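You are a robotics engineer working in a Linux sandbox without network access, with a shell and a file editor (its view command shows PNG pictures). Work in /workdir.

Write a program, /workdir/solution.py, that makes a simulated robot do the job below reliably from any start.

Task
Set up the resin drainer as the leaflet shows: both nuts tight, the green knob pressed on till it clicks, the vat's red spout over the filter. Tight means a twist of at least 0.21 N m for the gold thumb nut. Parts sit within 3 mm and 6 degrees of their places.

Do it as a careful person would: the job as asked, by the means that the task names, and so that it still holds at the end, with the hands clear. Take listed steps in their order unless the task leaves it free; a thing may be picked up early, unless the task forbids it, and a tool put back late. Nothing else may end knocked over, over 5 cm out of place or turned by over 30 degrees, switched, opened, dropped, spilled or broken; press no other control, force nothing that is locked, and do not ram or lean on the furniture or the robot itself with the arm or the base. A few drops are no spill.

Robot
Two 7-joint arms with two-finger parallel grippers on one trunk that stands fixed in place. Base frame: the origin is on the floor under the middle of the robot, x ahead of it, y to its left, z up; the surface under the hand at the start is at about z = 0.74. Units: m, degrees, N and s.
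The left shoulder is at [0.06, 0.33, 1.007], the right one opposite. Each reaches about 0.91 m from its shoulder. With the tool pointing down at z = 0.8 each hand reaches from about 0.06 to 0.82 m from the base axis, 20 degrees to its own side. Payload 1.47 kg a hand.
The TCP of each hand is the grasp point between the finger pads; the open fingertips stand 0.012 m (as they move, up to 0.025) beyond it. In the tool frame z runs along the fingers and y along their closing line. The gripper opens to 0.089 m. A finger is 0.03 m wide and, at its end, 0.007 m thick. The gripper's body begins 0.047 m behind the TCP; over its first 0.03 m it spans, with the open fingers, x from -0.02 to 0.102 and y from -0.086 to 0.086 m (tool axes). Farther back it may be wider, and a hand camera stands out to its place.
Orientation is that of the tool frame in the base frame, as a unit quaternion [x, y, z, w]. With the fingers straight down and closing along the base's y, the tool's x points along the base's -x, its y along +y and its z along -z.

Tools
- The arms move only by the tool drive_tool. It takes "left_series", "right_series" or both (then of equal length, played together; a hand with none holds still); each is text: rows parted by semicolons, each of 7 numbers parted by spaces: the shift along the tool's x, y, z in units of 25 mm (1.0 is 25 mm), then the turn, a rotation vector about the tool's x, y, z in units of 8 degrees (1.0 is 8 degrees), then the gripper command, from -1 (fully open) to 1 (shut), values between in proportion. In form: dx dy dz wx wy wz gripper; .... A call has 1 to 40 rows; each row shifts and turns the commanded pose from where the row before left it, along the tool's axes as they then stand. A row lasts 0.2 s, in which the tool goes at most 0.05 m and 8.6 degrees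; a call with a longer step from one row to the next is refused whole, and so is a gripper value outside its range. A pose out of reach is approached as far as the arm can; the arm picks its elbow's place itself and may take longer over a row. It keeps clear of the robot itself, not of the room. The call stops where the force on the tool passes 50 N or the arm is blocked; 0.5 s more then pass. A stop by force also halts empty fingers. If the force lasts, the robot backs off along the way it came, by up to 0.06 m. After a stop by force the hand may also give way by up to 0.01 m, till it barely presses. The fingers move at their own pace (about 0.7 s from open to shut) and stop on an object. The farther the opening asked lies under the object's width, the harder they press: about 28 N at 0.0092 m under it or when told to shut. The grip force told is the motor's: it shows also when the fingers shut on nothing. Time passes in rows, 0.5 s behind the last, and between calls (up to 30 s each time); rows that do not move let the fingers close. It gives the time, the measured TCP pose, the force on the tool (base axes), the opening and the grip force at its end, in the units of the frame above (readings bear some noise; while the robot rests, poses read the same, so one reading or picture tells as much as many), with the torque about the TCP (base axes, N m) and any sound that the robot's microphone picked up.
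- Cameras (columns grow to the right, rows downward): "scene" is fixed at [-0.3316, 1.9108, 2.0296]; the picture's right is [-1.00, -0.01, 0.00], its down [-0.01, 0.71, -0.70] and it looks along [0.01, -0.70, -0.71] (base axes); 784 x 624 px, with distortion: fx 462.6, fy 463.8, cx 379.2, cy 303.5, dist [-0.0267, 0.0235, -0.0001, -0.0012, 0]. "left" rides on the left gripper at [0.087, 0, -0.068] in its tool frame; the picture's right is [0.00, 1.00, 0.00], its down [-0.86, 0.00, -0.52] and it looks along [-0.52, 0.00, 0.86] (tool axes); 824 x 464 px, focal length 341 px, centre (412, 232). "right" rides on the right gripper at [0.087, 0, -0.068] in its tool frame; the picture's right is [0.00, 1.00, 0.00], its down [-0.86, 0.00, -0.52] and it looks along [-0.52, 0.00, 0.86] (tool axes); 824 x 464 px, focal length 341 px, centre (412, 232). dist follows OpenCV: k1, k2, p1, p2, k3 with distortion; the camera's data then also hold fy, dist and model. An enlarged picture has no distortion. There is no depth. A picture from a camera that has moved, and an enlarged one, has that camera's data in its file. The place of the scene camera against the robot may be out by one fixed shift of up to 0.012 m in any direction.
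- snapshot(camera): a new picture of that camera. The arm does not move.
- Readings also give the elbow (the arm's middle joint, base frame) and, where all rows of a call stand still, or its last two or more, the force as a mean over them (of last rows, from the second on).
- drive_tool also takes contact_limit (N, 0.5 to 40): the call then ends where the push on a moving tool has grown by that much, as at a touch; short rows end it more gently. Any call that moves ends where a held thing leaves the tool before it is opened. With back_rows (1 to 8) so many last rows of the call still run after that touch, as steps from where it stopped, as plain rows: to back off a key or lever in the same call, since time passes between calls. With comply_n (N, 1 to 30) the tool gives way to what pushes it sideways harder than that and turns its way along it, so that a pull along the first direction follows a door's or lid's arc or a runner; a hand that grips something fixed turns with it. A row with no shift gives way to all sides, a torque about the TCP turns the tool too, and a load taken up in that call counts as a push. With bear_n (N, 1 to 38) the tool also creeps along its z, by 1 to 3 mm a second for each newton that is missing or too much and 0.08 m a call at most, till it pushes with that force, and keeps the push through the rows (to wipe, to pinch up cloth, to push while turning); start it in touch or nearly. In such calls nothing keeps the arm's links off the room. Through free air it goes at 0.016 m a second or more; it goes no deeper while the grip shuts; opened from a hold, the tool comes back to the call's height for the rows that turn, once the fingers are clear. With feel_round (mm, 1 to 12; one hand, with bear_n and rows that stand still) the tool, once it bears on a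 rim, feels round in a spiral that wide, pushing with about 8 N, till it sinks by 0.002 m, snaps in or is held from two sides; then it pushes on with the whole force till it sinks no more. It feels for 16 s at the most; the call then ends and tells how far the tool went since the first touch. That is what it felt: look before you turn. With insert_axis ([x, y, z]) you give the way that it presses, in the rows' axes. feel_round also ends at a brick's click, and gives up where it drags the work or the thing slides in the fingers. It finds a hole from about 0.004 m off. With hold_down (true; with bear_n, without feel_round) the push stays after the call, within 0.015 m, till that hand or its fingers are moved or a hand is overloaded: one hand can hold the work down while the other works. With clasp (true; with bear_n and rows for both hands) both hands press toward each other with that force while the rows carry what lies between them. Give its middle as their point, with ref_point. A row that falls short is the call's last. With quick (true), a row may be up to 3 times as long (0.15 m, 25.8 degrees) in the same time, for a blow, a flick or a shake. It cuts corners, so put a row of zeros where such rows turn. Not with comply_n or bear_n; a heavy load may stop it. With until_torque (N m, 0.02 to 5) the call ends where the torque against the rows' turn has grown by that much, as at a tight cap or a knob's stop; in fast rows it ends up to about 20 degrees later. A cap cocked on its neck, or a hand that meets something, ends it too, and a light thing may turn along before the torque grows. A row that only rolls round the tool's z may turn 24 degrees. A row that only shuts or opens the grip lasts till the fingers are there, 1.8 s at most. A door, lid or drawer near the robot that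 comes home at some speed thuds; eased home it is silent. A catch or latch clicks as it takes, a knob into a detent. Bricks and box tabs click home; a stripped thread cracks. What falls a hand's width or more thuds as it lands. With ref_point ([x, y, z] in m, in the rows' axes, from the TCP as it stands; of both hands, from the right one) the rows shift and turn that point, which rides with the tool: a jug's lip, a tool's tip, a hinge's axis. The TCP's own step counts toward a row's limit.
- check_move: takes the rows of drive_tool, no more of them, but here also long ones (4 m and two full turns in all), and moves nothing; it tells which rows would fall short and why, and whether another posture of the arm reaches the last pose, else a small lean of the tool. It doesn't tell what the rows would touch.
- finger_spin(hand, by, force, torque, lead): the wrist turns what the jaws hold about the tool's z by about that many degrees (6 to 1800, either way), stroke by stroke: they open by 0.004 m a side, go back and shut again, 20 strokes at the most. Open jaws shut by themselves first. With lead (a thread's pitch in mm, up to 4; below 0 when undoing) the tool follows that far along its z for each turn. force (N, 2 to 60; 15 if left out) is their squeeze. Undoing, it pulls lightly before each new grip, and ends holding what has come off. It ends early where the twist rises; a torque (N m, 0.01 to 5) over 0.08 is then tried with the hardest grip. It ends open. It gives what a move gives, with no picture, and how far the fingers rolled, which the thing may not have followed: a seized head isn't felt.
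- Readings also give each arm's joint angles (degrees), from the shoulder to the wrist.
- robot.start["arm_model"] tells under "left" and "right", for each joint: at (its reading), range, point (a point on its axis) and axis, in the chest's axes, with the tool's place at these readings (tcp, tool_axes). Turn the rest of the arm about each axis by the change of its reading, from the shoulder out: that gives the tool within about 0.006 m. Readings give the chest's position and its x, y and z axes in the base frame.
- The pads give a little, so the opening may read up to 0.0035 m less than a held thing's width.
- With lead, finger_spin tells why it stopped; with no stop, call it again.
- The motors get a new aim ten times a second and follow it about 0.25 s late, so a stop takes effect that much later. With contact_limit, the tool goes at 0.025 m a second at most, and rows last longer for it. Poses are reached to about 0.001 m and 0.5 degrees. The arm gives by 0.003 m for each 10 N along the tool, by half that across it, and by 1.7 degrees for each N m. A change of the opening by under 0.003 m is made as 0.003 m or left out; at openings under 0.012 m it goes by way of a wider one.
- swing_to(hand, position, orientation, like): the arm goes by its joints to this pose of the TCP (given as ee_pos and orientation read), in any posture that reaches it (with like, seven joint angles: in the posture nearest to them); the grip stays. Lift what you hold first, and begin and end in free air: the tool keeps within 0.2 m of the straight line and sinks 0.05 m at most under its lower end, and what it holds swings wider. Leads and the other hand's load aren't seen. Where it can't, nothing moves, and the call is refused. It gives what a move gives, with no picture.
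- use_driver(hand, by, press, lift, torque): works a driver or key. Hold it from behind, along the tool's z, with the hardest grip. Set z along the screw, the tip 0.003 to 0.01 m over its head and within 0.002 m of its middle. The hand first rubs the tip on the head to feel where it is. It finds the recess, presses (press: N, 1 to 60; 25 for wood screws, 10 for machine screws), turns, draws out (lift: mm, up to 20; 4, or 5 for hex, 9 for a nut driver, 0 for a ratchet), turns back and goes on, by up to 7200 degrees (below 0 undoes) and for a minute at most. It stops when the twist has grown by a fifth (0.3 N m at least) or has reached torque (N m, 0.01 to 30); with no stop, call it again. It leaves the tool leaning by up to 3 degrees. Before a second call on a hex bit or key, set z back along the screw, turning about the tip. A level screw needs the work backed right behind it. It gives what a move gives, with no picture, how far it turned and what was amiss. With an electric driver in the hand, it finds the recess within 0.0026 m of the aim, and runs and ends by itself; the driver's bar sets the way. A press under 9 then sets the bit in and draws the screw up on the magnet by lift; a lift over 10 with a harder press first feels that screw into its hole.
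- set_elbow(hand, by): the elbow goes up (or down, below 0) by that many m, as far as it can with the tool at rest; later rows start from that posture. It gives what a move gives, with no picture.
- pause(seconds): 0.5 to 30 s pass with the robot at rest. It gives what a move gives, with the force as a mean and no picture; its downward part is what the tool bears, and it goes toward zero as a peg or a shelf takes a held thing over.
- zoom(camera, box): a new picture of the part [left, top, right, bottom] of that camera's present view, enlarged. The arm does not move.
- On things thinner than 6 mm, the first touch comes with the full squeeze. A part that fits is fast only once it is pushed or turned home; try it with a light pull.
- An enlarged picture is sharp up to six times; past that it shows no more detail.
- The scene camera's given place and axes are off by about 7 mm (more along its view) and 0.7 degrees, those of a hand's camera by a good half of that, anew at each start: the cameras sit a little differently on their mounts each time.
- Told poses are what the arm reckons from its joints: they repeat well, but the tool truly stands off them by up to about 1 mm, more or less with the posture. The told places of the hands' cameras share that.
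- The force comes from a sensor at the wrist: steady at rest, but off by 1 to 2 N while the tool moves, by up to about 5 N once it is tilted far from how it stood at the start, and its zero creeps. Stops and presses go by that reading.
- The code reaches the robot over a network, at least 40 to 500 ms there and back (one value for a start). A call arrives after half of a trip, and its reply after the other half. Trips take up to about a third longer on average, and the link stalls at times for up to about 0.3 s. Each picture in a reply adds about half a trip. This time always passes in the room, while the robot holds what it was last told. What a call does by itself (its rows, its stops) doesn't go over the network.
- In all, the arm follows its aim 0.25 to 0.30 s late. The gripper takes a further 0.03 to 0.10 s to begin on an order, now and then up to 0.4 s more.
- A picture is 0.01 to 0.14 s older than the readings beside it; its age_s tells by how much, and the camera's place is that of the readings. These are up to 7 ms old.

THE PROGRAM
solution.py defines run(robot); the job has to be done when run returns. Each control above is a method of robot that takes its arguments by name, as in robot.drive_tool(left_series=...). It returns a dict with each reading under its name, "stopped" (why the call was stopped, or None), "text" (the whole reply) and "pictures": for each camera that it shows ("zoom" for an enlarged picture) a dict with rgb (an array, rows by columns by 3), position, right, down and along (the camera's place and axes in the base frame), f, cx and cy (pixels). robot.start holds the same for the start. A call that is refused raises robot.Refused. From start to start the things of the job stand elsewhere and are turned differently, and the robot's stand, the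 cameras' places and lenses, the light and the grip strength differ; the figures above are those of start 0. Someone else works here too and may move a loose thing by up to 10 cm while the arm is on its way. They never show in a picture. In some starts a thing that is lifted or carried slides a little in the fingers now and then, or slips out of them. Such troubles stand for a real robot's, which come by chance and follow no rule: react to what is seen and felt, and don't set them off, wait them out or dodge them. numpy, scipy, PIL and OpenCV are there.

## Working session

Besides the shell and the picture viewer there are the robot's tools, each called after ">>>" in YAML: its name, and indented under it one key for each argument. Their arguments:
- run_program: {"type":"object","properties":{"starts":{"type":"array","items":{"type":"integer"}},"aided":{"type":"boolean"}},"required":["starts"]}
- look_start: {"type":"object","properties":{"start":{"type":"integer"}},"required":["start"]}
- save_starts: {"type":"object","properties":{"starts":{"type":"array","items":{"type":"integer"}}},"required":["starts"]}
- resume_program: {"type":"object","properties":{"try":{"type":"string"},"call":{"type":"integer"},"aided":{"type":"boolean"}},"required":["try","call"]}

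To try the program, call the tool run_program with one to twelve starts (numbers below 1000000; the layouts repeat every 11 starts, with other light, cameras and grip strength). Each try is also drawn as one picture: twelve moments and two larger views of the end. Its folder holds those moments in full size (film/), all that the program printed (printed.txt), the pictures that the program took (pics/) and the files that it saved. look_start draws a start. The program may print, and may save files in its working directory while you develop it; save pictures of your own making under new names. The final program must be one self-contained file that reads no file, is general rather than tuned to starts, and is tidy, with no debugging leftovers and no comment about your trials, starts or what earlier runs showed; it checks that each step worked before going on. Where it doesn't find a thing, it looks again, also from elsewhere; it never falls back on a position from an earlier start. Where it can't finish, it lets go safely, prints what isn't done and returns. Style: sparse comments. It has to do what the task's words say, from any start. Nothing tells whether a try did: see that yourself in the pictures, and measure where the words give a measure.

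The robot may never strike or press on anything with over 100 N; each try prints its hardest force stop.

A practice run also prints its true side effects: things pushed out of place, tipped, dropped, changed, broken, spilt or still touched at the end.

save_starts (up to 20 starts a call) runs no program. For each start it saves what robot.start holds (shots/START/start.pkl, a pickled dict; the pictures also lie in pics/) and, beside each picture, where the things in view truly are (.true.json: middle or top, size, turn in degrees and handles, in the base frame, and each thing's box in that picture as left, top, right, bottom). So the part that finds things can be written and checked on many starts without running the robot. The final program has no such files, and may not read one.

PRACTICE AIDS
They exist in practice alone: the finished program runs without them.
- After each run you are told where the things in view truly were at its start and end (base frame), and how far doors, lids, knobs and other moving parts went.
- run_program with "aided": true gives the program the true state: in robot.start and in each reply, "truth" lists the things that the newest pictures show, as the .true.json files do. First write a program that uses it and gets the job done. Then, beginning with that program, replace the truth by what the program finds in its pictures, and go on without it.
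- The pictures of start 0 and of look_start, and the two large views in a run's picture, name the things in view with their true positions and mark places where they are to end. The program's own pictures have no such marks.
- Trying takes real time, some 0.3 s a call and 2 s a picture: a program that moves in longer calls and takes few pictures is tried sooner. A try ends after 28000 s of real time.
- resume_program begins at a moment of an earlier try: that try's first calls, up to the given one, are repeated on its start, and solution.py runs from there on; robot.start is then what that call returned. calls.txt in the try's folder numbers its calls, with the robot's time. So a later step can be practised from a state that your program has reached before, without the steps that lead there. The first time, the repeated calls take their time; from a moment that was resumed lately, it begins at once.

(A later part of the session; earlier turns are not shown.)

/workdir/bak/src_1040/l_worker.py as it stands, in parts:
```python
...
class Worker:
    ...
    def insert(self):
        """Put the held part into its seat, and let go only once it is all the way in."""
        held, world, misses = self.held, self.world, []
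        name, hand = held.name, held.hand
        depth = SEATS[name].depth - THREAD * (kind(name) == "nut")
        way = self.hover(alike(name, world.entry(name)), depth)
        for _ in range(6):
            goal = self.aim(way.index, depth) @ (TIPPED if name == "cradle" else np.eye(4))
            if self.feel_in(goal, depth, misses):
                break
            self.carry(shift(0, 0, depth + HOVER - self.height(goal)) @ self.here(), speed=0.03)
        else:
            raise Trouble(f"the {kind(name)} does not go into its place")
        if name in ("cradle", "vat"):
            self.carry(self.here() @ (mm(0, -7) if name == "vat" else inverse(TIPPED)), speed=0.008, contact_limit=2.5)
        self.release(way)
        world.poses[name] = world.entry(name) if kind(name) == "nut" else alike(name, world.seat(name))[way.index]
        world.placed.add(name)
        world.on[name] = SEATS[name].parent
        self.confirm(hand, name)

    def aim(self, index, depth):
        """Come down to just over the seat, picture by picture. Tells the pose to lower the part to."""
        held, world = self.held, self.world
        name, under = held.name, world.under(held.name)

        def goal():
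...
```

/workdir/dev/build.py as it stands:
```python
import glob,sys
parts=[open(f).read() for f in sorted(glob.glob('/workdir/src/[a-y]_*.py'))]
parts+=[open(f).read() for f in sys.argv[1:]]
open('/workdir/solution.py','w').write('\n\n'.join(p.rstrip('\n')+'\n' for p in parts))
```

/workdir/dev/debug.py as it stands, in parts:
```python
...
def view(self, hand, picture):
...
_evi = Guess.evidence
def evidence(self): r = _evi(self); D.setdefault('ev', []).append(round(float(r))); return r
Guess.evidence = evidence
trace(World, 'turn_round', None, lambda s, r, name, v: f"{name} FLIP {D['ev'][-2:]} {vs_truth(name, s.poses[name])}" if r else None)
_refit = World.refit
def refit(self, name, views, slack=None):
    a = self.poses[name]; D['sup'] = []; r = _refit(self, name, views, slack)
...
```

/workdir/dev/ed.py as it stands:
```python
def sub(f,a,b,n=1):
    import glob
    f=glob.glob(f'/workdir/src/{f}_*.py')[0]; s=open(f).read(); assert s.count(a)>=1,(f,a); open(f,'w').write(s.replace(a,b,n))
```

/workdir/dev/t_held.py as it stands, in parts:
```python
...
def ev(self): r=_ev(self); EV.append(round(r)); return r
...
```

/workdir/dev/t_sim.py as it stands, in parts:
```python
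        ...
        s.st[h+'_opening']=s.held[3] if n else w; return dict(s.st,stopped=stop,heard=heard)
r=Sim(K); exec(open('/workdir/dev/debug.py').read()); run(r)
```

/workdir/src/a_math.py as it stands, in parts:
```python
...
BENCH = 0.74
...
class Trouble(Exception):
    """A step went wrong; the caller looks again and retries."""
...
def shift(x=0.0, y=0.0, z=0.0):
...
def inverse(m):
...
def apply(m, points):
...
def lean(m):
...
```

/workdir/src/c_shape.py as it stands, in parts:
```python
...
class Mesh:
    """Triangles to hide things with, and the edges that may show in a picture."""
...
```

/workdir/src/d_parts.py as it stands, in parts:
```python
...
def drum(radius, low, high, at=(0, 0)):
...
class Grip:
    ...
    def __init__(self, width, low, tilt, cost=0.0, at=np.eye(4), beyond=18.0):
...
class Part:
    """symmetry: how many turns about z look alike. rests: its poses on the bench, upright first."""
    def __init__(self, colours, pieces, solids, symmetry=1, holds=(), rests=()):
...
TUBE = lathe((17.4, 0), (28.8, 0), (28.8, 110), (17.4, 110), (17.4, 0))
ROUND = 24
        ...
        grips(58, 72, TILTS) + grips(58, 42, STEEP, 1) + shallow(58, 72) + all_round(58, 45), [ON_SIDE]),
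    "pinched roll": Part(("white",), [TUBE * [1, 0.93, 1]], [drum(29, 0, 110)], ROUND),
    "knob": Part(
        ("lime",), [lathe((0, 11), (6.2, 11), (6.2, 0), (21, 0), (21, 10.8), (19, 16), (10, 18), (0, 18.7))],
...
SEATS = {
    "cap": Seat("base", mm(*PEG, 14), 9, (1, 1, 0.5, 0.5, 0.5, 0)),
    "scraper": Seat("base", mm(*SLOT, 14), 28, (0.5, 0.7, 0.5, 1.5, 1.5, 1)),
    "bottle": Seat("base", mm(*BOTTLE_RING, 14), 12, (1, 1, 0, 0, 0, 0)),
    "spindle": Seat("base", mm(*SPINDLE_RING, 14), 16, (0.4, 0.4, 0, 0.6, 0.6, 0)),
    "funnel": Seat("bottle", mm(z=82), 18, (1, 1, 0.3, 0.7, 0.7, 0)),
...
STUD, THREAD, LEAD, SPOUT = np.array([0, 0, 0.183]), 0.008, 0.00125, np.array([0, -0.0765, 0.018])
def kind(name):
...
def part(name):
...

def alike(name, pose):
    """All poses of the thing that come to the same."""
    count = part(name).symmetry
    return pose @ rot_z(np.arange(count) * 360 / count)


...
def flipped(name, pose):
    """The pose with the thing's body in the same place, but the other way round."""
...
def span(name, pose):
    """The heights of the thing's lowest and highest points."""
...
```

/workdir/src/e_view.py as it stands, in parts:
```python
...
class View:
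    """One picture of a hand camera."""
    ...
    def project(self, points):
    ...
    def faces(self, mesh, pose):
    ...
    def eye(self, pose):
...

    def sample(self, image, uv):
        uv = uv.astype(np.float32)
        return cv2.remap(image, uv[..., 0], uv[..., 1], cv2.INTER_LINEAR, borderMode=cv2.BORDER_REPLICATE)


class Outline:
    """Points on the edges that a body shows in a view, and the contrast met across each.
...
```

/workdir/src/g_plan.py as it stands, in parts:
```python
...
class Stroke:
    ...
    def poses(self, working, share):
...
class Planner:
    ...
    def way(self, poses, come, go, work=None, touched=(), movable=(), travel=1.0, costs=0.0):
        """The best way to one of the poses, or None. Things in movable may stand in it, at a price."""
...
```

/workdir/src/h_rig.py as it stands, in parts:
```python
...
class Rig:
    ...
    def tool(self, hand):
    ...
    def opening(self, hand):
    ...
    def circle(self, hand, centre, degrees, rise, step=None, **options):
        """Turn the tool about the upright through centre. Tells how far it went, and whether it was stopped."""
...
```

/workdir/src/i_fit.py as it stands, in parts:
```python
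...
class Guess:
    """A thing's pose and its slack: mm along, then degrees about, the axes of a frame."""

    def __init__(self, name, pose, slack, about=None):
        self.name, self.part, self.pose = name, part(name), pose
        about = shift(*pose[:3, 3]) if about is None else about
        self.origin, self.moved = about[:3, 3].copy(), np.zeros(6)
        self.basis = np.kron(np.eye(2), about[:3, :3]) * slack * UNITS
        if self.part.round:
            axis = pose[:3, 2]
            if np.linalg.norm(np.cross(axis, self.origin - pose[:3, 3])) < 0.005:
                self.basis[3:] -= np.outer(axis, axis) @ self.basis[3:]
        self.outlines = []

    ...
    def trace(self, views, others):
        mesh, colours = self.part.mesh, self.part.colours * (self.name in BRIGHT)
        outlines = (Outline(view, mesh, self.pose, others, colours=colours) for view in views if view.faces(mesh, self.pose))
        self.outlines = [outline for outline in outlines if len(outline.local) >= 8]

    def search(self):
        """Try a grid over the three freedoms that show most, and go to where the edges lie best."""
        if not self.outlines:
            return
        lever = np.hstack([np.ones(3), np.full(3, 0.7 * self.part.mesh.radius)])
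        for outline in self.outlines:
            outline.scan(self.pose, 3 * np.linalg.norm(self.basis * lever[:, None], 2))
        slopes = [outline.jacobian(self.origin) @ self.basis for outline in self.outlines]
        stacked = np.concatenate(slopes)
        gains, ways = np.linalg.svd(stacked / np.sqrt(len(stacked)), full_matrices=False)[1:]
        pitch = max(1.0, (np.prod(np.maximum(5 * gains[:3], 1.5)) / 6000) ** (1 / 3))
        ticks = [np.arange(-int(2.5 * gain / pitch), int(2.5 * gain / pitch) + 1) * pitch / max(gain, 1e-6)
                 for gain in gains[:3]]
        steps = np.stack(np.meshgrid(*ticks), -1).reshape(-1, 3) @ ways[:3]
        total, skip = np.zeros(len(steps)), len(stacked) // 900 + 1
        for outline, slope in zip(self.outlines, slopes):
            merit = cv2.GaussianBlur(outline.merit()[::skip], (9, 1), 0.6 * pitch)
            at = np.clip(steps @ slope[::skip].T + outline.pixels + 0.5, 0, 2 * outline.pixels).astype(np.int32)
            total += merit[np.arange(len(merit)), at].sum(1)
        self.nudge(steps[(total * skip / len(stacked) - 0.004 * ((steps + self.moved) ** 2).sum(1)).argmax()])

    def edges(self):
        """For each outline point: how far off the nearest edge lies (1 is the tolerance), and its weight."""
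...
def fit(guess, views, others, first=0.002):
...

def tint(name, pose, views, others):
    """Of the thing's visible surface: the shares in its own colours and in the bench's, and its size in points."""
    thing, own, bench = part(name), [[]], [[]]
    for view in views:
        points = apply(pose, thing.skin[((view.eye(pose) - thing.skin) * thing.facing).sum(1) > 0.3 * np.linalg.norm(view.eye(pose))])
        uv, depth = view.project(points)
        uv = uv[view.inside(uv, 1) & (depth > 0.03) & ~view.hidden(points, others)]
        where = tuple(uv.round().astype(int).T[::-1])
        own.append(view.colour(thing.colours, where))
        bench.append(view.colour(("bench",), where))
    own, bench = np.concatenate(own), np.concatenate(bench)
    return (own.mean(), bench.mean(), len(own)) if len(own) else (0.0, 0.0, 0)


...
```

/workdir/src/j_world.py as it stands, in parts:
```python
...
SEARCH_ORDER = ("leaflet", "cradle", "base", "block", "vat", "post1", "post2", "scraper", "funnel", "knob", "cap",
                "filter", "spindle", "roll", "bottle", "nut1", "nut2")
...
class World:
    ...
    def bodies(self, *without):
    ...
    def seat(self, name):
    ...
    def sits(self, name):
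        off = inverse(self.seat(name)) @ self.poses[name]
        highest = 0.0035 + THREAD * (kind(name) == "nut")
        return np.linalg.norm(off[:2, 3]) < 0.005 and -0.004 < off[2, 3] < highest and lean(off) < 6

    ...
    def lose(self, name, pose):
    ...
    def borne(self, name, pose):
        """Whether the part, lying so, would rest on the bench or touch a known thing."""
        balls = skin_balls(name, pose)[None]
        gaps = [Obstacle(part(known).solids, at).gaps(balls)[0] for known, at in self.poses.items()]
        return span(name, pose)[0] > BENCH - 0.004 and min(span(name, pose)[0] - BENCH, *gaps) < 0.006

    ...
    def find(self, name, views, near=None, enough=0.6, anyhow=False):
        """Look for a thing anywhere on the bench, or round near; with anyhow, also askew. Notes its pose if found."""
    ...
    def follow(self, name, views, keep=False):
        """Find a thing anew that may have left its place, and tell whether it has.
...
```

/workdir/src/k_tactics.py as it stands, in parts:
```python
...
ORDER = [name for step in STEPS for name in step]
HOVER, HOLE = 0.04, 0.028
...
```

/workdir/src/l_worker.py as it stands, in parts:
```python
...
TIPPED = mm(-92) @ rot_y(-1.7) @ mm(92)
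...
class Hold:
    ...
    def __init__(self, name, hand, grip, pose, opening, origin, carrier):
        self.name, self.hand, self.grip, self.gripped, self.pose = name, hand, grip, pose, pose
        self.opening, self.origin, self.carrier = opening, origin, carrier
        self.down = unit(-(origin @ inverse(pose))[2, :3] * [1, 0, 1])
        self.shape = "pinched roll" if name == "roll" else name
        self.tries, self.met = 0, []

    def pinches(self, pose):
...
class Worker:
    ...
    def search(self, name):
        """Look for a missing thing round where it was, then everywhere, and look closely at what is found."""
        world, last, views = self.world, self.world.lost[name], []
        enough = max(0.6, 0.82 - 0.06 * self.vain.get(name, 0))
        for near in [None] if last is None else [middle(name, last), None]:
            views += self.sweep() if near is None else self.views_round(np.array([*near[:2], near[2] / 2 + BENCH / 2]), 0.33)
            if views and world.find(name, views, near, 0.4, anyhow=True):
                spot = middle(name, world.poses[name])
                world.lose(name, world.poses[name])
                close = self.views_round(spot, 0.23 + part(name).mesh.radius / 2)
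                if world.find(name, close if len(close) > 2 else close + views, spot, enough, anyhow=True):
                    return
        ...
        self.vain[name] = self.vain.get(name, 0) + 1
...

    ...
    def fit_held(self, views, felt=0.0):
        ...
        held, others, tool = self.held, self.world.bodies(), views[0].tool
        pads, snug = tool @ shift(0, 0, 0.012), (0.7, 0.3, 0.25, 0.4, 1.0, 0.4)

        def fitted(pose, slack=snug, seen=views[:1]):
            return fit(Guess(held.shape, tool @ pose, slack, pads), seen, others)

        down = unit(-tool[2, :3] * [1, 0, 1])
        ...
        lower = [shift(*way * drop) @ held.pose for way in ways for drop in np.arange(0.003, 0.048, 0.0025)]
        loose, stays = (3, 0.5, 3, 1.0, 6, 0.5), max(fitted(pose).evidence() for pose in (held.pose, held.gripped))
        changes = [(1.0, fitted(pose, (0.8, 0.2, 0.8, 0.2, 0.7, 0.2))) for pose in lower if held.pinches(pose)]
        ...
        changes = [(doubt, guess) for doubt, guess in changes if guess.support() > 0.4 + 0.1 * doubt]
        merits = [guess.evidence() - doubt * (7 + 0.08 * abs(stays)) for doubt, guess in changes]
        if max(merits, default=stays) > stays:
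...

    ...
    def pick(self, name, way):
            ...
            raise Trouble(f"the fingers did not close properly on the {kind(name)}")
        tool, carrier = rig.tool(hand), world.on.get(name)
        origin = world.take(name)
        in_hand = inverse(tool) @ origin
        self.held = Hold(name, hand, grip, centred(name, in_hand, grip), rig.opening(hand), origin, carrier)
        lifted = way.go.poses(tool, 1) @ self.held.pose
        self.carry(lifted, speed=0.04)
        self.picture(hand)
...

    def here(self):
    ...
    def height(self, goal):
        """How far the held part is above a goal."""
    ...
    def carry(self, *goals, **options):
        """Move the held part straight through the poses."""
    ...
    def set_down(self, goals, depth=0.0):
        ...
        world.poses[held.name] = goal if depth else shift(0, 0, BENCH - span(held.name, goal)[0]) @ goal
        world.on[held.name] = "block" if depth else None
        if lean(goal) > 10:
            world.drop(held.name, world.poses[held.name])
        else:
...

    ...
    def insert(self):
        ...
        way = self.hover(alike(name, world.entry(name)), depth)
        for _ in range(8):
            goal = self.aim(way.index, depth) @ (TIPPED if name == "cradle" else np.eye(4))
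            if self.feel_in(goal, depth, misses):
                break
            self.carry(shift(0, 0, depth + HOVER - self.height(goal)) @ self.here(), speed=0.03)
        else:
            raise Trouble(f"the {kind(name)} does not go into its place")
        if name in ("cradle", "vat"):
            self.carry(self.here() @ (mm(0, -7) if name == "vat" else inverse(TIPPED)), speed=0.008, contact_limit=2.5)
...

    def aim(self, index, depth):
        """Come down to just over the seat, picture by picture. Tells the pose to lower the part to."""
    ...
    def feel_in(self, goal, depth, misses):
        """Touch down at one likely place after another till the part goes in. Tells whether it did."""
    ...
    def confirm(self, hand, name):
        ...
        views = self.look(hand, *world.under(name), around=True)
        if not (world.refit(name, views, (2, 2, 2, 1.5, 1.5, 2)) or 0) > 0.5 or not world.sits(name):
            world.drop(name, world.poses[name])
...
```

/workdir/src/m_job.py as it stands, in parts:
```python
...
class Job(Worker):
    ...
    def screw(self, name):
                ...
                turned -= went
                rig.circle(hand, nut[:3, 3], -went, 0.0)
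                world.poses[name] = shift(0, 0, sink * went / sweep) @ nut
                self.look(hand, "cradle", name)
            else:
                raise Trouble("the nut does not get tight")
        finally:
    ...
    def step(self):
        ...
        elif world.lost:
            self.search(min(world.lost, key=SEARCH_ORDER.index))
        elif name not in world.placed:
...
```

```bash
cd /workdir && cp -r src bak/src_1515 && cat src/k_tactics.py; cat dev/t_held.py; head -30 src/a_math.py
```

```text
# ---------------------------------------------------------------- which hand, which grip, by way of where

STEPS = (("cap", "scraper"), ("bottle", "spindle"), ("funnel", "roll"), ("filter", "knob"), ("post1", "post2"),
         ("cradle",), ("nut1", "nut2"), ("vat",))
ORDER = [name for step in STEPS for name in step]
HOVER, HOLE = 0.04, 0.028
YAWS = np.arange(0, 360, 15.0)


class Transfer:
    """One hand takes a part by one grip and brings it to a goal."""

    def __init__(self, name, pick, put, goal, cost):
        self.name, self.pick, self.put, self.goal, self.cost = name, pick, put, goal, cost
        self.blockers = pick.blockers | put.blockers


def cheapest(options):
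    return min((option for option in options if option), key=lambda option: option.cost, default=None)


class Tactics:
    def __init__(self, rig, world):
        self.rig, self.world, self.shunned, self.parked, self.blocked = rig, world, {}, {}, []

    def planner(self, hand, poses=None):
        poses = self.world.poses if poses is None else poses
        return Planner(self.rig, hand, self.world.room(), poses, self.parked.get(other(hand)))

    def choose_parking(self):
        for hand, side in zip(HANDS, (1, -1)):
            poses = np.concatenate([shift(x, side * y, 1.16) @ hand_down(YAWS) for x, y in ((0.27, 0.4), (0.33, 0.34))])
            way = self.planner(hand).way(poses, Stroke(), Stroke(), travel=0.2, costs=np.repeat([0, 0.6], len(YAWS)))
            self.parked[hand] = way.joints if way else self.rig.joints(hand)

    def pick(self, planner, name, pose, grip, movable=()):
        load, touched = skin_balls(name, inverse(grip.pose)), planner.touching(name, pose, 0.002)
        sunk = SEATS[name].depth if SEATS[name].parent in touched else HOLE if "block" in touched else 0.01
        lift, way = Stroke(Z * (sunk + HOVER), 0, grip.width, load), None
        for come in (Stroke(back=0.07, opening=grip.wide, around=grip),
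                     Stroke(Z * 0.065, 0.015, grip.wide, around=grip, cost=0.3)):
            if not way or way.cost > 1.5:
                way = cheapest([way, planner.way(alike(name, pose) @ grip.pose, come, lift, name, touched, movable)])
        if way:
            way.grip = grip
            way.cost += grip.cost + self.shunned.get((kind(name), planner.hand, grip), 0)
        return way

    def put(self, planner, name, in_hand, grip, goals, depth, movable=()):
        come, way = Stroke(Z * (depth + HOVER), 0, grip.width, skin_balls(name, in_hand)), None
        touched = planner.touching(name, goals[0], 0.004) if depth else []
        for go in (Stroke(back=0.06, opening=grip.loose, around=grip),
                   Stroke(Z * 0.055, 0.005, grip.loose, around=grip, cost=0.3)):
            if not way or way.cost > 1.5:
                way = cheapest([way, planner.way(goals @ inverse(in_hand), come, go, name, touched, movable)])
        return way

    def transfer(self, name, poses, goals, depth, movable, picks=None, limit=np.inf):
        """The cheapest transfer of a part, among things that stand at poses, to one of the goals."""
        picks, best = {} if picks is None else picks, None
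        rest = {known: pose for known, pose in poses.items() if known != name}
        planners = {hand: (self.planner(hand, poses), self.planner(hand, rest)) for hand in HANDS}
        for grip in sorted(part(name).grips, key=lambda grip: grip.cost):
            for hand, (before, after) in planners.items():
                if grip.cost + 0.4 > limit:
                    return best
                if (hand, grip) not in picks:
                    picks[hand, grip] = self.pick(before, name, poses[name], grip, movable)
                pick = picks[hand, grip]
                if pick and pick.cost + 0.2 < limit:
                    after.now = pick.joints
                    put = self.put(after, name, inverse(grip.pose), grip, goals, depth, movable)
                    if put and pick.cost + put.cost < limit:
                        best = Transfer(name, pick, put, goals[put.index], pick.cost + put.cost)
                        limit = best.cost
        return best

    def future(self, name):
        """How things will stand when it is the part's turn, and which of them will still be loose."""
        before = [earlier for earlier in ORDER[:ORDER.index(name)] if earlier not in self.world.placed]
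        poses = {**self.world.poses, **{earlier: self.world.seat(earlier) for earlier in before}}
        return poses, [loose for loose in self.world.loose() if loose not in before and loose != name]

    def to_seat(self, name, pose=None, limit=np.inf):
        poses, movable = self.future(name)
        poses[name] = poses[name] if pose is None else pose
        return self.transfer(name, poses, alike(name, self.world.seat(name)), SEATS[name].depth, movable, None, limit)

    def reachable(self, name, poses, movable):
        planners = [self.planner(hand, poses) for hand in HANDS]
        movable = [loose for loose in movable if loose != name]
        return any(self.pick(planner, name, poses[name], grip, movable) for grip in part(name).grips for planner in planners)

    def press(self, top):
        """A way to bring the tips of the shut fingers down on a point."""
        tilts = np.array(MILD)
        tips = [Grip(0, 0, tilt, beyond=15 / np.tan(np.radians(abs(tilt) or 90))).pose for tilt in tilts]
        poses = np.concatenate([shift(*top[:3, 3]) @ rot_z(YAWS) @ pose for pose in tips])
        stroke, costs = Stroke(Z * 0.04, 0.0, 0.0), np.repeat(np.abs(tilts) / 15, len(YAWS))
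        return cheapest(self.planner(hand).way(poses, stroke, stroke, "knob", ["roll", "spindle"], costs=costs)
                        for hand in HANDS)

    def wrench(self, name):
        """A way to take hold of a nut, and the angle that the hand can then turn it clockwise."""
        seat, best = self.world.seat(name), (np.inf, None, 0)
        for grip in part(name).grips[:len(MILD)]:
            for hand in HANDS:
                if grip.cost + 0.8 < best[0]:
                    way, sweep = self.planner(hand, {**self.world.poses, name: seat}).sweep(shift(*seat[:3, 3]), grip, name)
                    if way and way.cost + grip.cost + 300 / sweep < best[0]:
                        way.grip, best = grip, (way.cost + grip.cost + 300 / sweep, way, sweep)
        return best[1:]

    def shove(self, name):
        """A way for the shut fingers to push a part that can't be gripped to where it has more room."""
        world, pose, ways = self.world, self.world.poses[name], []
        planners, skin = [self.planner(hand) for hand in HANDS], skin_balls(name, pose)
        tips = np.array([mm(0, side) @ rot_z(turn) @ Grip(0, 0, tilt, beyond=0).pose
                         for side in (0, 8, -8) for turn in (0, 90, 180, 270) for tilt in (0, 25, -25)])
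        for yaw in np.degrees(np.arctan2(pose[1, 2], pose[0, 2])) + YAWS[::2]:
            ahead = shift(*middle(name, pose)) @ rot_z(yaw)
            come, push = Stroke(Z * 0.08, opening=0.0), Stroke(ahead[:3, 0] * 0.06, opening=0.0)
            path = (skin + np.linspace(0, 1, 6)[:, None, None] * [*push.world, 0]).reshape(-1, 1, 4)
            gaps = np.min(list(planners[0].gaps(path, [name, "room"]).values()), axis=0).reshape(6, -1)
            end = (ahead[:3, 3] + push.world)[:2]
            if gaps.min() < min(gaps[0].min(), 0) - 0.002 or min(*end - world.low, *world.high - end) < 0.07:
                continue
            x, y, z = apply(inverse(ahead), skin[:, :3]).T
            poses = ahead @ shift(x[np.abs(y) < 0.025].min() - 0.021, 0, max(z.min() + 0.004, -0.015)) @ tips
            costs = np.where(planners[0].hand_gaps(poses, come, None, ())[name] < 0, np.inf, 0) - 200 * gaps[-1].mean()
            costs += np.linalg.norm(tips[:, :2, 3], axis=1) * 50 + np.abs(tips[:, 1, 1])
            ways += [planner.way(poses, come, push, name, costs=costs) for planner in planners]
        return cheapest(ways)

    def spots(self, name, near, count=7):
        """Free places on the bench, best first."""
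        world = self.world
        grid = np.mgrid[0.29:0.72:0.02, -0.44:0.45:0.02].reshape(2, -1).T
        gap = np.minimum(grid[:, 0] - world.low[0] + 0.04, grid[:, 1] - world.low[1] - 0.03)
        for known, pose in world.poses.items():
            if known != name:
                points = apply(pose, part(known).skin)
                room = np.linalg.norm(grid[:, None] - points[:, :2], axis=2) - 0.15 * (points[:, 2] - BENCH)
                gap = np.minimum(gap, room.min(1) - 0.03 * (known == "base"))
        for spot in self.blocked:
            gap = np.minimum(gap, np.linalg.norm(grid - spot, axis=1) - 0.05)
        gap -= 0.8 * part(name).mesh.radius
        score = np.minimum(gap, 0.08) - 0.1 * np.abs(grid[:, 0] - 0.42) - 0.04 * np.linalg.norm(grid - near[:2], axis=1)
        score[gap < 0.0] = -np.inf
        while count and np.isfinite(score.max()):
            spot, count = grid[score.argmax()], count - 1
            score[np.linalg.norm(grid - spot, axis=1) < 0.09] = -np.inf
            yield spot

    @staticmethod
    def resting(name, spot, rest):
        """The poses in which the part may lie so on that spot."""
        poses = shift(*spot, BENCH) @ rot_z(YAWS) @ shift(*-middle(name, rest)[:2]) @ rest
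        return poses if abs(rest[2, 2]) > 0.99 else np.concatenate([alike(name, pose)[::2] for pose in poses[::2]])

    def to_spot(self, name, fixed=(), limit=np.inf):
        """The cheapest transfer to a free place from which the part can go on to its seat, failing that to any."""
        world, picks, best, tried, halfway = self.world, {}, None, 0, []
        movable = [loose for loose in world.loose() if loose != name and loose not in fixed]
        for rest in part(name).rests[name == "scraper":]:
            for spot in self.spots(name, middle(name, world.poses[name])):
                first = self.transfer(name, world.poses, self.resting(name, spot, rest), 0, movable, picks, limit - 1)
                second = first and self.to_seat(name, first.goal, limit - first.cost)
                if second:
                    first.cost += second.cost
                    best, limit, tried = first, first.cost, tried + 1
                elif first:
                    first.cost += lean(rest) / 30
                    halfway.append(first)
                if tried >= 2 or (best and best.cost < 4):
                    return best
            if best:
                return best
        return cheapest(halfway) if np.isinf(limit) else None

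    def viewpoint(self, point, seen_from, distance):
        """A way to bring a camera to where it sees the point, from another side than before."""
        poses = np.concatenate([hand_down(YAWS[::2], pitch) for pitch in (10, -10, -25, -40, -55)])
        poses = shift(*point) @ poses @ shift(*-(EYE + GAZE * distance))
        eyes = apply(poses, EYE[None])[:, 0]
        rays = point + (eyes - point)[:, None] * np.linspace(0.15, 1, 16)[:, None]
        rays = np.concatenate([rays, np.full(rays.shape[:2] + (1,), 0.004)], 2)
        costs = np.where(poses[:, 2, 3] < BENCH + distance - 0.12, np.inf, 1.5 * (1 - unit(eyes - point)[:, 2]))
        for eye in seen_from:
            costs += 3 * np.maximum(0, unit(eyes - point) @ unit(eye - point) - 0.6)
        ways = []
        for hand in HANDS:
            planner = self.planner(hand)
            hidden = np.min(list(planner.gaps(rays, ["room"]).values()), axis=0, initial=1) < 0
            ways.append(planner.way(poses, Stroke(), Stroke(), costs=costs + 2 * hidden))
        return cheapest(ways)
exec(open('/workdir/dev/load.py').read())
import copy, collections
np.set_printoptions(precision=1)
if '-nc' in sys.argv: BRIGHT=()
rng=np.random.default_rng(1)
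def moved(v,tool):
    w=copy.copy(v); c=tool@inverse(v.tool); w.told=c@v.told; w.tool=tool; w.screens=[(m,c@p) for m,p in v.screens]; w.arm=v.arm[:0]; return w
EV=[]; _ev=Guess.evidence
def ev(self): r=_ev(self); EV.append(round(r)); return r
Guess.evidence=ev
R=collections.defaultdict(lambda: dict(n=0,false=[],jump=[],rec=[],bad=[],sup=[]))
only=[a for a in sys.argv[1:] if a[0].isalpha()]
for run in [a for a in sys.argv[1:] if a[0].isdigit()]:
    h=None; M=rmeta(run)
    for k,d in M.items():
        if not d['held']: h=None; continue
        n,p,g=d['held']
        if d['f']>360 or only and kind(n) not in only or (run=='024_18' and k>111): continue
        t=true_of(d,n,d['tool'][:3,3])
        if h is None or h.name!=n: h=Hold(n,d['hand'],None,d['gripped'],d['opening'],d['tool']@d['gripped'],None); cnt=0; prev=None
        cnt+=1
        c=t and apply(inverse(d['tool']),np.array([t['centre']]))[0]
        real=t is not None and np.linalg.norm(c-middle(n,h.pose))>0.008
        if cnt>(9 if '-q' in sys.argv else 5) and not real: continue
        v=rview(run,k); views=[v]
        if k+1 in M and M[k+1]['f']>360: views.append(rview(run,k+1))
        w=Worker.__new__(Worker); w.world=World(); w.world.poses=d['poses']
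        before=copy.copy(h); w.held=h; EV.clear(); w.fit_held(views); r=R[kind(n)]; r['n']+=1; r['sup'].append((0,0,0))
        e=(middle(n,h.pose)-c)*1000 if t else np.zeros(3)
        if h.gripped is not before.gripped or real: r['false'].append((run,k,'REAL' if real else '',((h.pose-before.pose)[:3,3]*1000).round().astype(int).tolist(),e.round().astype(int).tolist(),'was',((middle(n,before.pose)-c)*1000).round().astype(int).tolist() if t else '',(max(EV[:2]),max(EV[2:] or [0]))))
        elif cnt>2: r['jump'].append(np.linalg.norm((h.pose-before.pose)[:3,3])*1000)
        if cnt in (2,3) and not real and '-q' not in sys.argv:
            for i in range(2):
                s=rng.uniform(0.005,0.032); w.held=b=copy.copy(before); sl=shift(*-b.down*s); b.pose=sl@b.pose; b.gripped=sl@b.gripped; w.fit_held(views)
                e=np.linalg.norm((b.pose-h.pose)[:3,3])*1000; r['rec'].append(e)
                if e>3: r['bad'].append((run[4:],k,round(s*1000),round(e)))
for n,r in R.items():
    print(f"{n:8s} n {r['n']:3d} jump {np.percentile(r['jump'] or [0],[50,90,100])} left {np.percentile(r['rec'] or [0],[50,90,100])} {len(r['bad'])}/{len(r['rec'])} {r['bad']}"+''.join(f'\n     {x}' for x in r['false']))
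import cv2
import numpy as np
from scipy.sparse.csgraph import dijkstra
from scipy.spatial.transform import Rotation

HANDS = ("left", "right")
X, Y, Z = np.eye(3)
BENCH = 0.74
WIDEST = 0.0888
EYE, GAZE = np.array([0.087, 0.0, -0.068]), np.array([-0.52, 0.0, 0.86])


class Trouble(Exception):
    """A step went wrong; the caller looks again and retries."""


class Moved(Trouble):
    """Something is not where the plan had it."""


def attempt(action, *arguments):
    try:
        action(*arguments)
    except Trouble as trouble:
        print(trouble)


def other(hand):
    return HANDS[hand == "left"]
```

```bash
cd /workdir && cat > /tmp/e1.py <<'EOF'
exec(open('/workdir/dev/ed.py').read())
# 1. roll shape by opening
sub('d','''    "pinched roll": Part(("white",), [TUBE * [1, 0.93, 1]], [drum(29, 0, 110)], ROUND),\n''','')
sub('d','''def alike(name, pose):''','''@functools.cache
def squashed_roll(width):
    return Mesh(TUBE * [1, min(1.0, width / 57.6), 1])


def alike(name, pose):''')
sub('a','import cv2\n','import functools\n\nimport cv2\n')
sub('i','''    def __init__(self, name, pose, slack, about=None):
        self.name, self.part, self.pose = name, part(name), pose
''','''    def __init__(self, name, pose, slack, about=None, mesh=None):
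        self.name, self.part, self.pose, self.mesh = name, part(name), pose, mesh or part(name).mesh
''')
sub('i','mesh, colours = self.part.mesh, self.part.colours','mesh, colours = self.mesh, self.part.colours')
sub('i','0.7 * self.part.mesh.radius','0.7 * self.mesh.radius')
sub('l','''        self.shape = "pinched roll" if name == "roll" else name
        self.tries, self.met = 0, []
''','''        self.tries, self.met, self.doubted, self.unsure = 0, [], False, False
''')
sub('l','''        pads, snug = tool @ shift(0, 0, 0.012), (0.7, 0.3, 0.25, 0.4, 1.0, 0.4)

        def fitted(pose, slack=snug, seen=views[:1]):
            return fit(Guess(held.shape, tool @ pose, slack, pads), seen, others)
''','''        pads, snug, known = tool @ shift(0, 0, 0.012), (0.7, 0.3, 0.25, 0.4, 1.0, 0.4), edge_mask(views[0], others)
        mesh = squashed_roll(round(1000 * self.rig.opening(held.hand) + 0.5)) if held.name == "roll" else None

        def fitted(pose, slack=snug, seen=views[:1]):
            return fit(Guess(held.name, tool @ pose, slack, pads, mesh), seen, others)
''')
sub('l','max(fitted(pose).evidence() for pose','max(fitted(pose).evidence(known) for pose')
sub('l','merits = [guess.evidence() - doubt','merits = [guess.evidence(known) - doubt')
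# 2. known edges
sub('i','''    def evidence(self):
        """Outline points that lie on edges, less those that don't: for choosing between poses."""
        off, weight = self.edges()
        return (weight * np.exp(-1.5 * off ** 2) - 0.4).sum()
''','''    def evidence(self, known=None):
        """Outline points that lie on edges, less those that don't. Edges in the mask known belong to other things."""
        off, weight = self.edges()
        merits = weight * np.exp(-1.5 * off ** 2) - 0.4
        if known is not None and self.outlines:
            uv = np.concatenate([outline.view.project(outline.world)[0] for outline in self.outlines])
            merits = np.where(View.sample(known, uv[None])[0] > 0, np.minimum(merits, 0), merits)
        return merits.sum()
''')
sub('e','''    def sample(self, image, uv):''','''    @staticmethod
    def sample(image, uv):''')
sub('i','''def tint(name, pose, views, others):''','''def edge_mask(view, bodies):
    """Where the picture has the edges of the (mesh, pose) bodies."""
    mask = np.zeros(view.hue.shape, np.uint8)
    for mesh, pose in bodies:
        if view.faces(mesh, pose):
            uv, depth = view.project(apply(pose, Outline(view, mesh, pose, bodies, 2000).local))
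            for point, radius in zip(uv.round().astype(int), 2 + 0.001 * view.f / depth):
                cv2.circle(mask, point.tolist(), round(radius), 1, -1)
    return mask


def tint(name, pose, views, others):''')
# 3. posts
sub('j','''        highest = 0.0035 + THREAD * (kind(name) == "nut")
        return np.linalg.norm(off[:2, 3]) < 0.005 and -0.004 < off[2, 3] < highest and lean(off) < 6''',
'''        highest, steepest = 0.0035 + THREAD * (kind(name) == "nut"), 2.4 if kind(name) == "post" else 6
        return np.linalg.norm(off[:2, 3]) < 0.005 and -0.004 < off[2, 3] < highest and lean(off) < steepest''')
sub('l','''        if not (world.refit(name, views, (2, 2, 2, 1.5, 1.5, 2)) or 0) > 0.5 or not world.sits(name):''',
'''        support = world.refit(name, views, (2, 2, 2, 1.5, 1.5, 2)) or 0
        if support < (0.75 if kind(name) == "post" else 0.5) or not world.sits(name):''')
# 4. failed insert, 5. nut
sub('l','''        for _ in range(8):
            goal = self.aim(way.index, depth) @ (TIPPED if name == "cradle" else np.eye(4))
            if self.feel_in(goal, depth, misses):
                break
            self.carry(shift(0, 0, depth + HOVER - self.height(goal)) @ self.here(), speed=0.03)
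        else:
            raise Trouble(f"the {kind(name)} does not go into its place")
''','''        for _ in range(6):
            goal = self.aim(way.index, depth) @ (TIPPED if name == "cradle" else np.eye(4))
            inside = self.feel_in(goal, depth, misses)
            # Only a nut that is upside down slips over the thread.
            upside_down = inside and kind(name) == "nut" and self.height(goal) < 0.001 - THREAD
            if upside_down:
                resting = shift(0, 0, -self.height(world.seat(name))) @ flipped(name, self.here())
                held.pose = held.gripped = inverse(self.rig.tool(hand)) @ resting
            elif inside:
                break
            self.carry(shift(0, 0, depth + HOVER - self.height(goal)) @ self.here(), speed=0.03)
            if upside_down:
                held.tries, held.unsure = 2, False
                raise Trouble("the nut is upside down")
        else:
            held.tries, held.doubted = 2, True
            for below in {"post1", "post2"} if name == "cradle" else {SEATS[name].parent} - {"base"}:
                world.lose(below, world.poses[below])
            raise Trouble(f"the {kind(name)} does not go into its place")
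''')
sub('l','''        world.on[held.name] = "block" if depth else None
        if lean(goal) > 10:
''','''        world.on[held.name], world.unsure[held.name] = "block" if depth else None, held.unsure
        if held.doubted or 10 < lean(goal) < 170:
''')
sub('l','''        tool, carrier = rig.tool(hand), world.on.get(name)
''','''        tool, carrier, unsure = rig.tool(hand), world.on.get(name), world.unsure.get(name)
''')
sub('l','''        lifted = way.go.poses(tool, 1) @ self.held.pose
''','''        self.held.unsure, lifted = unsure, way.go.poses(tool, 1) @ self.held.pose
''')
sub('j','span(name, pose)[0] > BENCH - 0.004 and','span(name, pose)[0] > BENCH - 0.002 and')
sub('m','self.search(min(world.lost, key=SEARCH_ORDER.index))','self.search(min(world.lost, key=["base", "block", *ORDER].index))')
sub('l','''            if views and world.find(name, views, near, 0.4, anyhow=True):
''','''            if "base" in world.poses and world.refit("base", views) == 0:
                world.follow("base", views, keep=True)
            if views and world.find(name, views, near, 0.4, anyhow=True):
''')
# 6. return stroke
sub('m','''                rig.circle(hand, nut[:3, 3], -went, 0.0)
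                world.poses[name] = shift(0, 0, sink * went / sweep) @ nut
''','''                world.poses[name] = shift(0, 0, sink * went / sweep) @ nut
                if rig.circle(hand, nut[:3, 3], -went, 0.0, until_torque=0.3)[1]:
                    raise Trouble("the open fingers met something as they turned back")
''')
EOF
python3 /tmp/e1.py && python3 - <<'EOF'
import re
s=open('/workdir/dev/debug.py').read()
s=s.replace("def evidence(self): r = _evi(self);","def evidence(self, *a): r = _evi(self, *a);")
open('/workdir/dev/debug.py','w').write(s)
s=open('/workdir/dev/t_held.py').read()
s=s.replace("def ev(self): r=_ev(self);","def ev(self,*a): r=_ev(self,*a) if '-nm' not in sys.argv else _ev(self);")
s=s.replace("w.world.poses=d['poses']","w.world.poses=d['poses']; w.rig=types.SimpleNamespace(opening=lambda h: d['opening'])").replace("import copy, collections","import copy, collections, types")
open('/workdir/dev/t_held.py','w').write(s)
EOF
cat dev/load.py | head -30; python3 --version; ls tries 2>/dev/null | tail -30 | tr '\n' ' '; ls
```

```text
import glob,sys,pickle,time
for _f in sorted(glob.glob('/workdir/src/[a-y]_*.py')): exec(compile(open(_f).read(),_f,'exec'))
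np.set_printoptions(precision=3,suppress=True,linewidth=170)
def savei(n,im): cv2.imwrite(n,np.ascontiguousarray(im[...,::-1]))
def start(s): return pickle.load(open(f'/workdir/shots/{s}/start.pkl','rb'))
exec(open('/workdir/dev/truth.py').read())
L0={h:Lens() for h in HANDS}
def lview(f,lens=None):
    d=pickle.load(open(f,'rb')); t=d['told']
    if lens is None:
        lens=Lens(); lens.mount=d['mount']; lens.green=d.get('green',np.log(np.array([95,125,100.])).astype('f4'))
    v=View(dict(rgb=d['rgb'],position=t[:3,3],right=t[:3,0],down=t[:3,1],along=t[:3,2],f=d['f'],cx=d['centre'][0]+.5,cy=d['centre'][1]+.5),lens,d['tool'],d['opening'],d.get('arm',np.zeros((0,4)))); v.hand=d['hand']; v.opening=d['opening']
    return v
def overlay(v,bodies,box=None,k=3,gain=1.4):
    box=box or (0,0,824,464); im=cv2.resize(np.clip(v.rgb[box[1]:box[3],box[0]:box[2]]*gain,0,255).astype('u1'),None,fx=k,fy=k,interpolation=cv2.INTER_CUBIC)
    for i,(m,p) in enumerate(bodies):
        o=Outline(v,m,p,bodies[:i]+bodies[i+1:],150)
        for u in (v.project(apply(p,o.local))[0]-box[:2]+.5)*k-.5: cv2.circle(im,(int(round(u[0])),int(round(u[1]))),1 if k>1.2 else 0,(255,255,0) if i%2 else (0,255,255),-1)
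    return im
def tposes(L):
    res={}
    for t in L:
        k=NAMES[t['name']]
        if k in('post','nut'): k+='2' if k+'1' in res else '1'
        res[k]=tpose(t)
    return res
def survey(s,run='011'):
    d=pickle.load(open(f'/workdir/runs/{run}_start{s}/survey.pkl','rb')); lens={h:Lens() for h in HANDS}; vs=[]; seen={}
    for v in d['views']:
        h=v['hand']; st=v['state']
Python 3.13.15
__pycache__
bak
dev
pics
runs
shots
solution.py
src
start0
```

```bash
cd /workdir && ls runs | tr '\n' ' '; export OMP_NUM_THREADS=1; (timeout 560 python3 dev/t_held.py 028_45 028_41 028_46 027_38 -q > /tmp/a.txt 2>&1 &  timeout 560 python3 dev/t_held.py 028_45 028_41 028_46 027_38 -q -nm > /tmp/b.txt 2>&1; wait); cut -c1-200 /tmp/a.txt; echo; cut -c1-200 /tmp/b.txt
```

```text
002_start0 003_start0 004_start0 005_start0 006_start0 007_start0 008_start0 009_start0 010_start0 011_start0 011_start1 011_start10 011_start2 011_start3 011_start4 011_start5 011_start6 011_start7 011_start8 011_start9 012_start0 012_start4 012_start7 012_start9 013_start0 013_start4 013_start7 013_start9 014_start4 015_start7 016_start4 017_start4 018_start0 019_start4 020_start4 021_start4 022_start0 023_start4 024_start11 024_start12 024_start13 024_start14 024_start15 024_start16 024_start17 024_start18 024_start19 024_start20 024_start21 025_start22 025_start23 025_start24 025_start25 025_start26 025_start27 025_start28 025_start29 025_start30 025_start31 025_start32 026_start27 026_start33 026_start34 026_start35 026_start36 026_start37 027_start38 027_start39 027_start40 027_start41 027_start42 027_start43 028_start41 028_start43 028_start44 028_start45 028_start46 028_start47 cap      n  15 jump [0.6 0.8 0.9] left [0. 0. 0.] 0/0 []
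scraper  n  34 jump [0.7 0.9 0.9] left [0. 0. 0.] 0/0 []
     ('028_41', 95, '', [-5, 0, 12], [0, 0, 0], 'was', [-1, -1, -8], (-7, 76))
bottle   n  13 jump [0.7 1.9 2.3] left [0. 0. 0.] 0/0 []
vat      n  16 jump [0.4 0.5 0.6] left [0. 0. 0.] 0/0 []
     ('028_41', 322, '', [2, 0, 4], [0, -1, 0], 'was', [-2, 0, -4], (-100, 152))
spindle  n  14 jump [0.6 1.1 1.3] left [0. 0. 0.] 0/0 []
funnel   n  14 jump [0.8 1.4 1.8] left [0. 0. 0.] 0/0 []
roll     n  35 jump [0.5 2.6 3.2] left [0. 0. 0.] 0/0 []
     ('028_41', 161, 'REAL', [-18, 0, -29], [1, 0, -4], 'was', [8, 0, 9], (71, 160))
post     n  37 jump [0.7 1.3 4.1] left [0. 0. 0.] 0/0 []
     ('028_45', 166, '', [-3, 1, -3], [0, 0, -3], 'was', [2, 0, 1], (58, 83))
filter   n  12 jump [0.5 1.2 1.4] left [0. 0. 0.] 0/0 []
knob     n  11 jump [0.6 1.2 1.4] left [0. 0. 0.] 0/0 []
cradle   n  65 jump [0.4 1.  1.4] left [0. 0. 0.] 0/0 []
     ('028_45', 182, '', [-1, 0, 0], [0, 1, 1], 'was', [-4, 0, 1], (-138, 117))
     ('028_45', 205, '', [1, -2, -2], [-1, 0, 0], 'was', [0, 1, 2], (-39, 55))
     ('028_45', 206, '', [0, 1, 1], [0, -1, 0], 'was', [0, -2, 0], (34, 69))
     ('028_45', 243, '', [1, 0, -2], [-1, -1, 1], 'was', [4, 0, 2], (-128, 135))
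     ('027_38', 172, '', [0, -1, 1], [-1, -1, -1], 'was', [-1, 0, -1], (65, 97))
nut      n  23 jump [0.6 0.7 0.8] left [0. 0. 0.] 0/0 []

cap      n  15 jump [0.6 0.8 0.9] left [0. 0. 0.] 0/0 []
scraper  n  34 jump [0.7 0.9 0.9] left [0. 0. 0.] 0/0 []
     ('028_41', 95, '', [-5, 0, 12], [0, 0, 0], 'was', [-1, -1, -8], (-4, 79))
bottle   n  13 jump [0.7 1.9 2.3] left [0. 0. 0.] 0/0 []
vat      n  16 jump [0.4 0.5 0.6] left [0. 0. 0.] 0/0 []
     ('028_41', 322, '', [2, 0, 4], [0, -1, 0], 'was', [-2, 0, -4], (-100, 176))
spindle  n  14 jump [0.6 1.1 1.3] left [0. 0. 0.] 0/0 []
funnel   n  14 jump [0.7 0.8 0.9] left [0. 0. 0.] 0/0 []
     ('027_38', 87, '', [3, 0, 4], [2, 1, 0], 'was', [-1, 0, -3], (161, 189))
roll     n  35 jump [0.5 2.6 3.2] left [0. 0. 0.] 0/0 []
     ('028_41', 161, 'REAL', [-18, 0, -29], [1, 0, -4], 'was', [8, 0, 9], (87, 178))
post     n  37 jump [0.7 2.1 4.1] left [0. 0. 0.] 0/0 []
     ('028_45', 167, '', [6, 0, 4], [8, 1, 5], 'was', [2, 1, 0], (73, 90))
     ('028_45', 169, 'REAL', [0, 0, -1], [7, 1, 5], 'was', [8, 1, 5], (66, 68))
     ('028_45', 170, 'REAL', [5, 1, 7], [13, 0, 11], 'was', [8, 0, 5], (80, 96))
filter   n  12 jump [0.5 1.2 1.4] left [0. 0. 0.] 0/0 []
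knob     n  11 jump [0.6 1.2 1.4] left [0. 0. 0.] 0/0 []
cradle   n  65 jump [0.4 1.  1.4] left [0. 0. 0.] 0/0 []
     ('028_45', 182, '', [-1, 0, 0], [0, 1, 1], 'was', [-4, 0, 1], (-122, 171))
     ('028_45', 205, '', [1, -2, -2], [-1, 0, 0], 'was', [0, 1, 2], (-28, 73))
     ('028_45', 206, '', [0, 1, 1], [0, -1, 0], 'was', [0, -2, 0], (53, 86))
     ('028_45', 243, '', [1, 0, -2], [-1, -1, 1], 'was', [4, 0, 2], (-118, 164))
     ('027_38', 172, '', [0, -1, 1], [-1, -1, -1], 'was', [-1, 0, -1], (74, 109))
nut      n  23 jump [0.6 0.7 0.8] left [0. 0. 0.] 0/0 []
```

```bash
cd /workdir && export OMP_NUM_THREADS=1; (timeout 560 python3 dev/t_held.py 024_11 024_12 024_13 024_14 024_15 024_16 024_17 025_22 025_23 025_24 roll -q > /tmp/a.txt 2>&1 &  timeout 560 python3 dev/t_held.py 026_33 026_34 > /tmp/b.txt 2>&1; wait); cut -c1-200 /tmp/a.txt; echo; cut -c1-260 /tmp/b.txt
```

```text
roll     n  24 jump [0.5 0.7 0.9] left [0. 0. 0.] 0/0 []

funnel   n  10 jump [0.8 0.9 0.9] left [0.2 0.4 0.6] 0/10 []
post     n  10 jump [2.8 2.9 2.9] left [0.3 1.6 1.7] 0/10 []
cap      n   4 jump [0.4 0.4 0.4] left [0.8 1.1 1.2] 0/4 []
scraper  n   8 jump [0.5 0.7 0.8] left [0.5 2.7 6.5] 1/8 [('33', 45, 6, 7)]
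bottle   n   6 jump [0.6 0.7 0.8] left [0.1 0.2 0.2] 0/8 []
spindle  n   9 jump [0.4 0.5 0.6] left [0.6 0.7 0.7] 0/10 []
roll     n  10 jump [0.9 1.  1. ] left [0.2 0.3 0.3] 0/8 []
     ('026_33', 97, 'REAL', [2, 0, 0], [161, -58, -197], 'was', [160, -59, -196], (-92, 0))
     ('026_33', 99, 'REAL', [-3, -1, 0], [156, -60, -168], 'was', [157, -60, -168], (-103, 0))
     ('026_33', 101, 'REAL', [2, 0, 0], [164, -61, -161], 'was', [163, -61, -161], (-121, 0))
filter   n   4 jump [1.1 1.1 1.1] left [0.4 0.7 0.8] 0/4 []
knob     n   4 jump [0.6 0.6 0.6] left [2.1 2.3 2.3] 0/4 []
     ('026_33', 144, '', [4, 1, -1], [3, 0, -1], 'was', [1, 0, 1], (33, 67))
cradle   n   4 jump [0.4 0.4 0.4] left [0.  0.1 0.1] 0/4 []
nut      n   6 jump [0.5 0.9 1. ] left [0.8 1.6 1.7] 0/8 []
vat      n   6 jump [0.5 0.5 0.5] left [0.2 0.4 0.4] 0/6 []
```

```bash
cd /workdir && python3 dev/build.py dev/debug.py && python3 -c "import solution"
```

```text
(no output)
```

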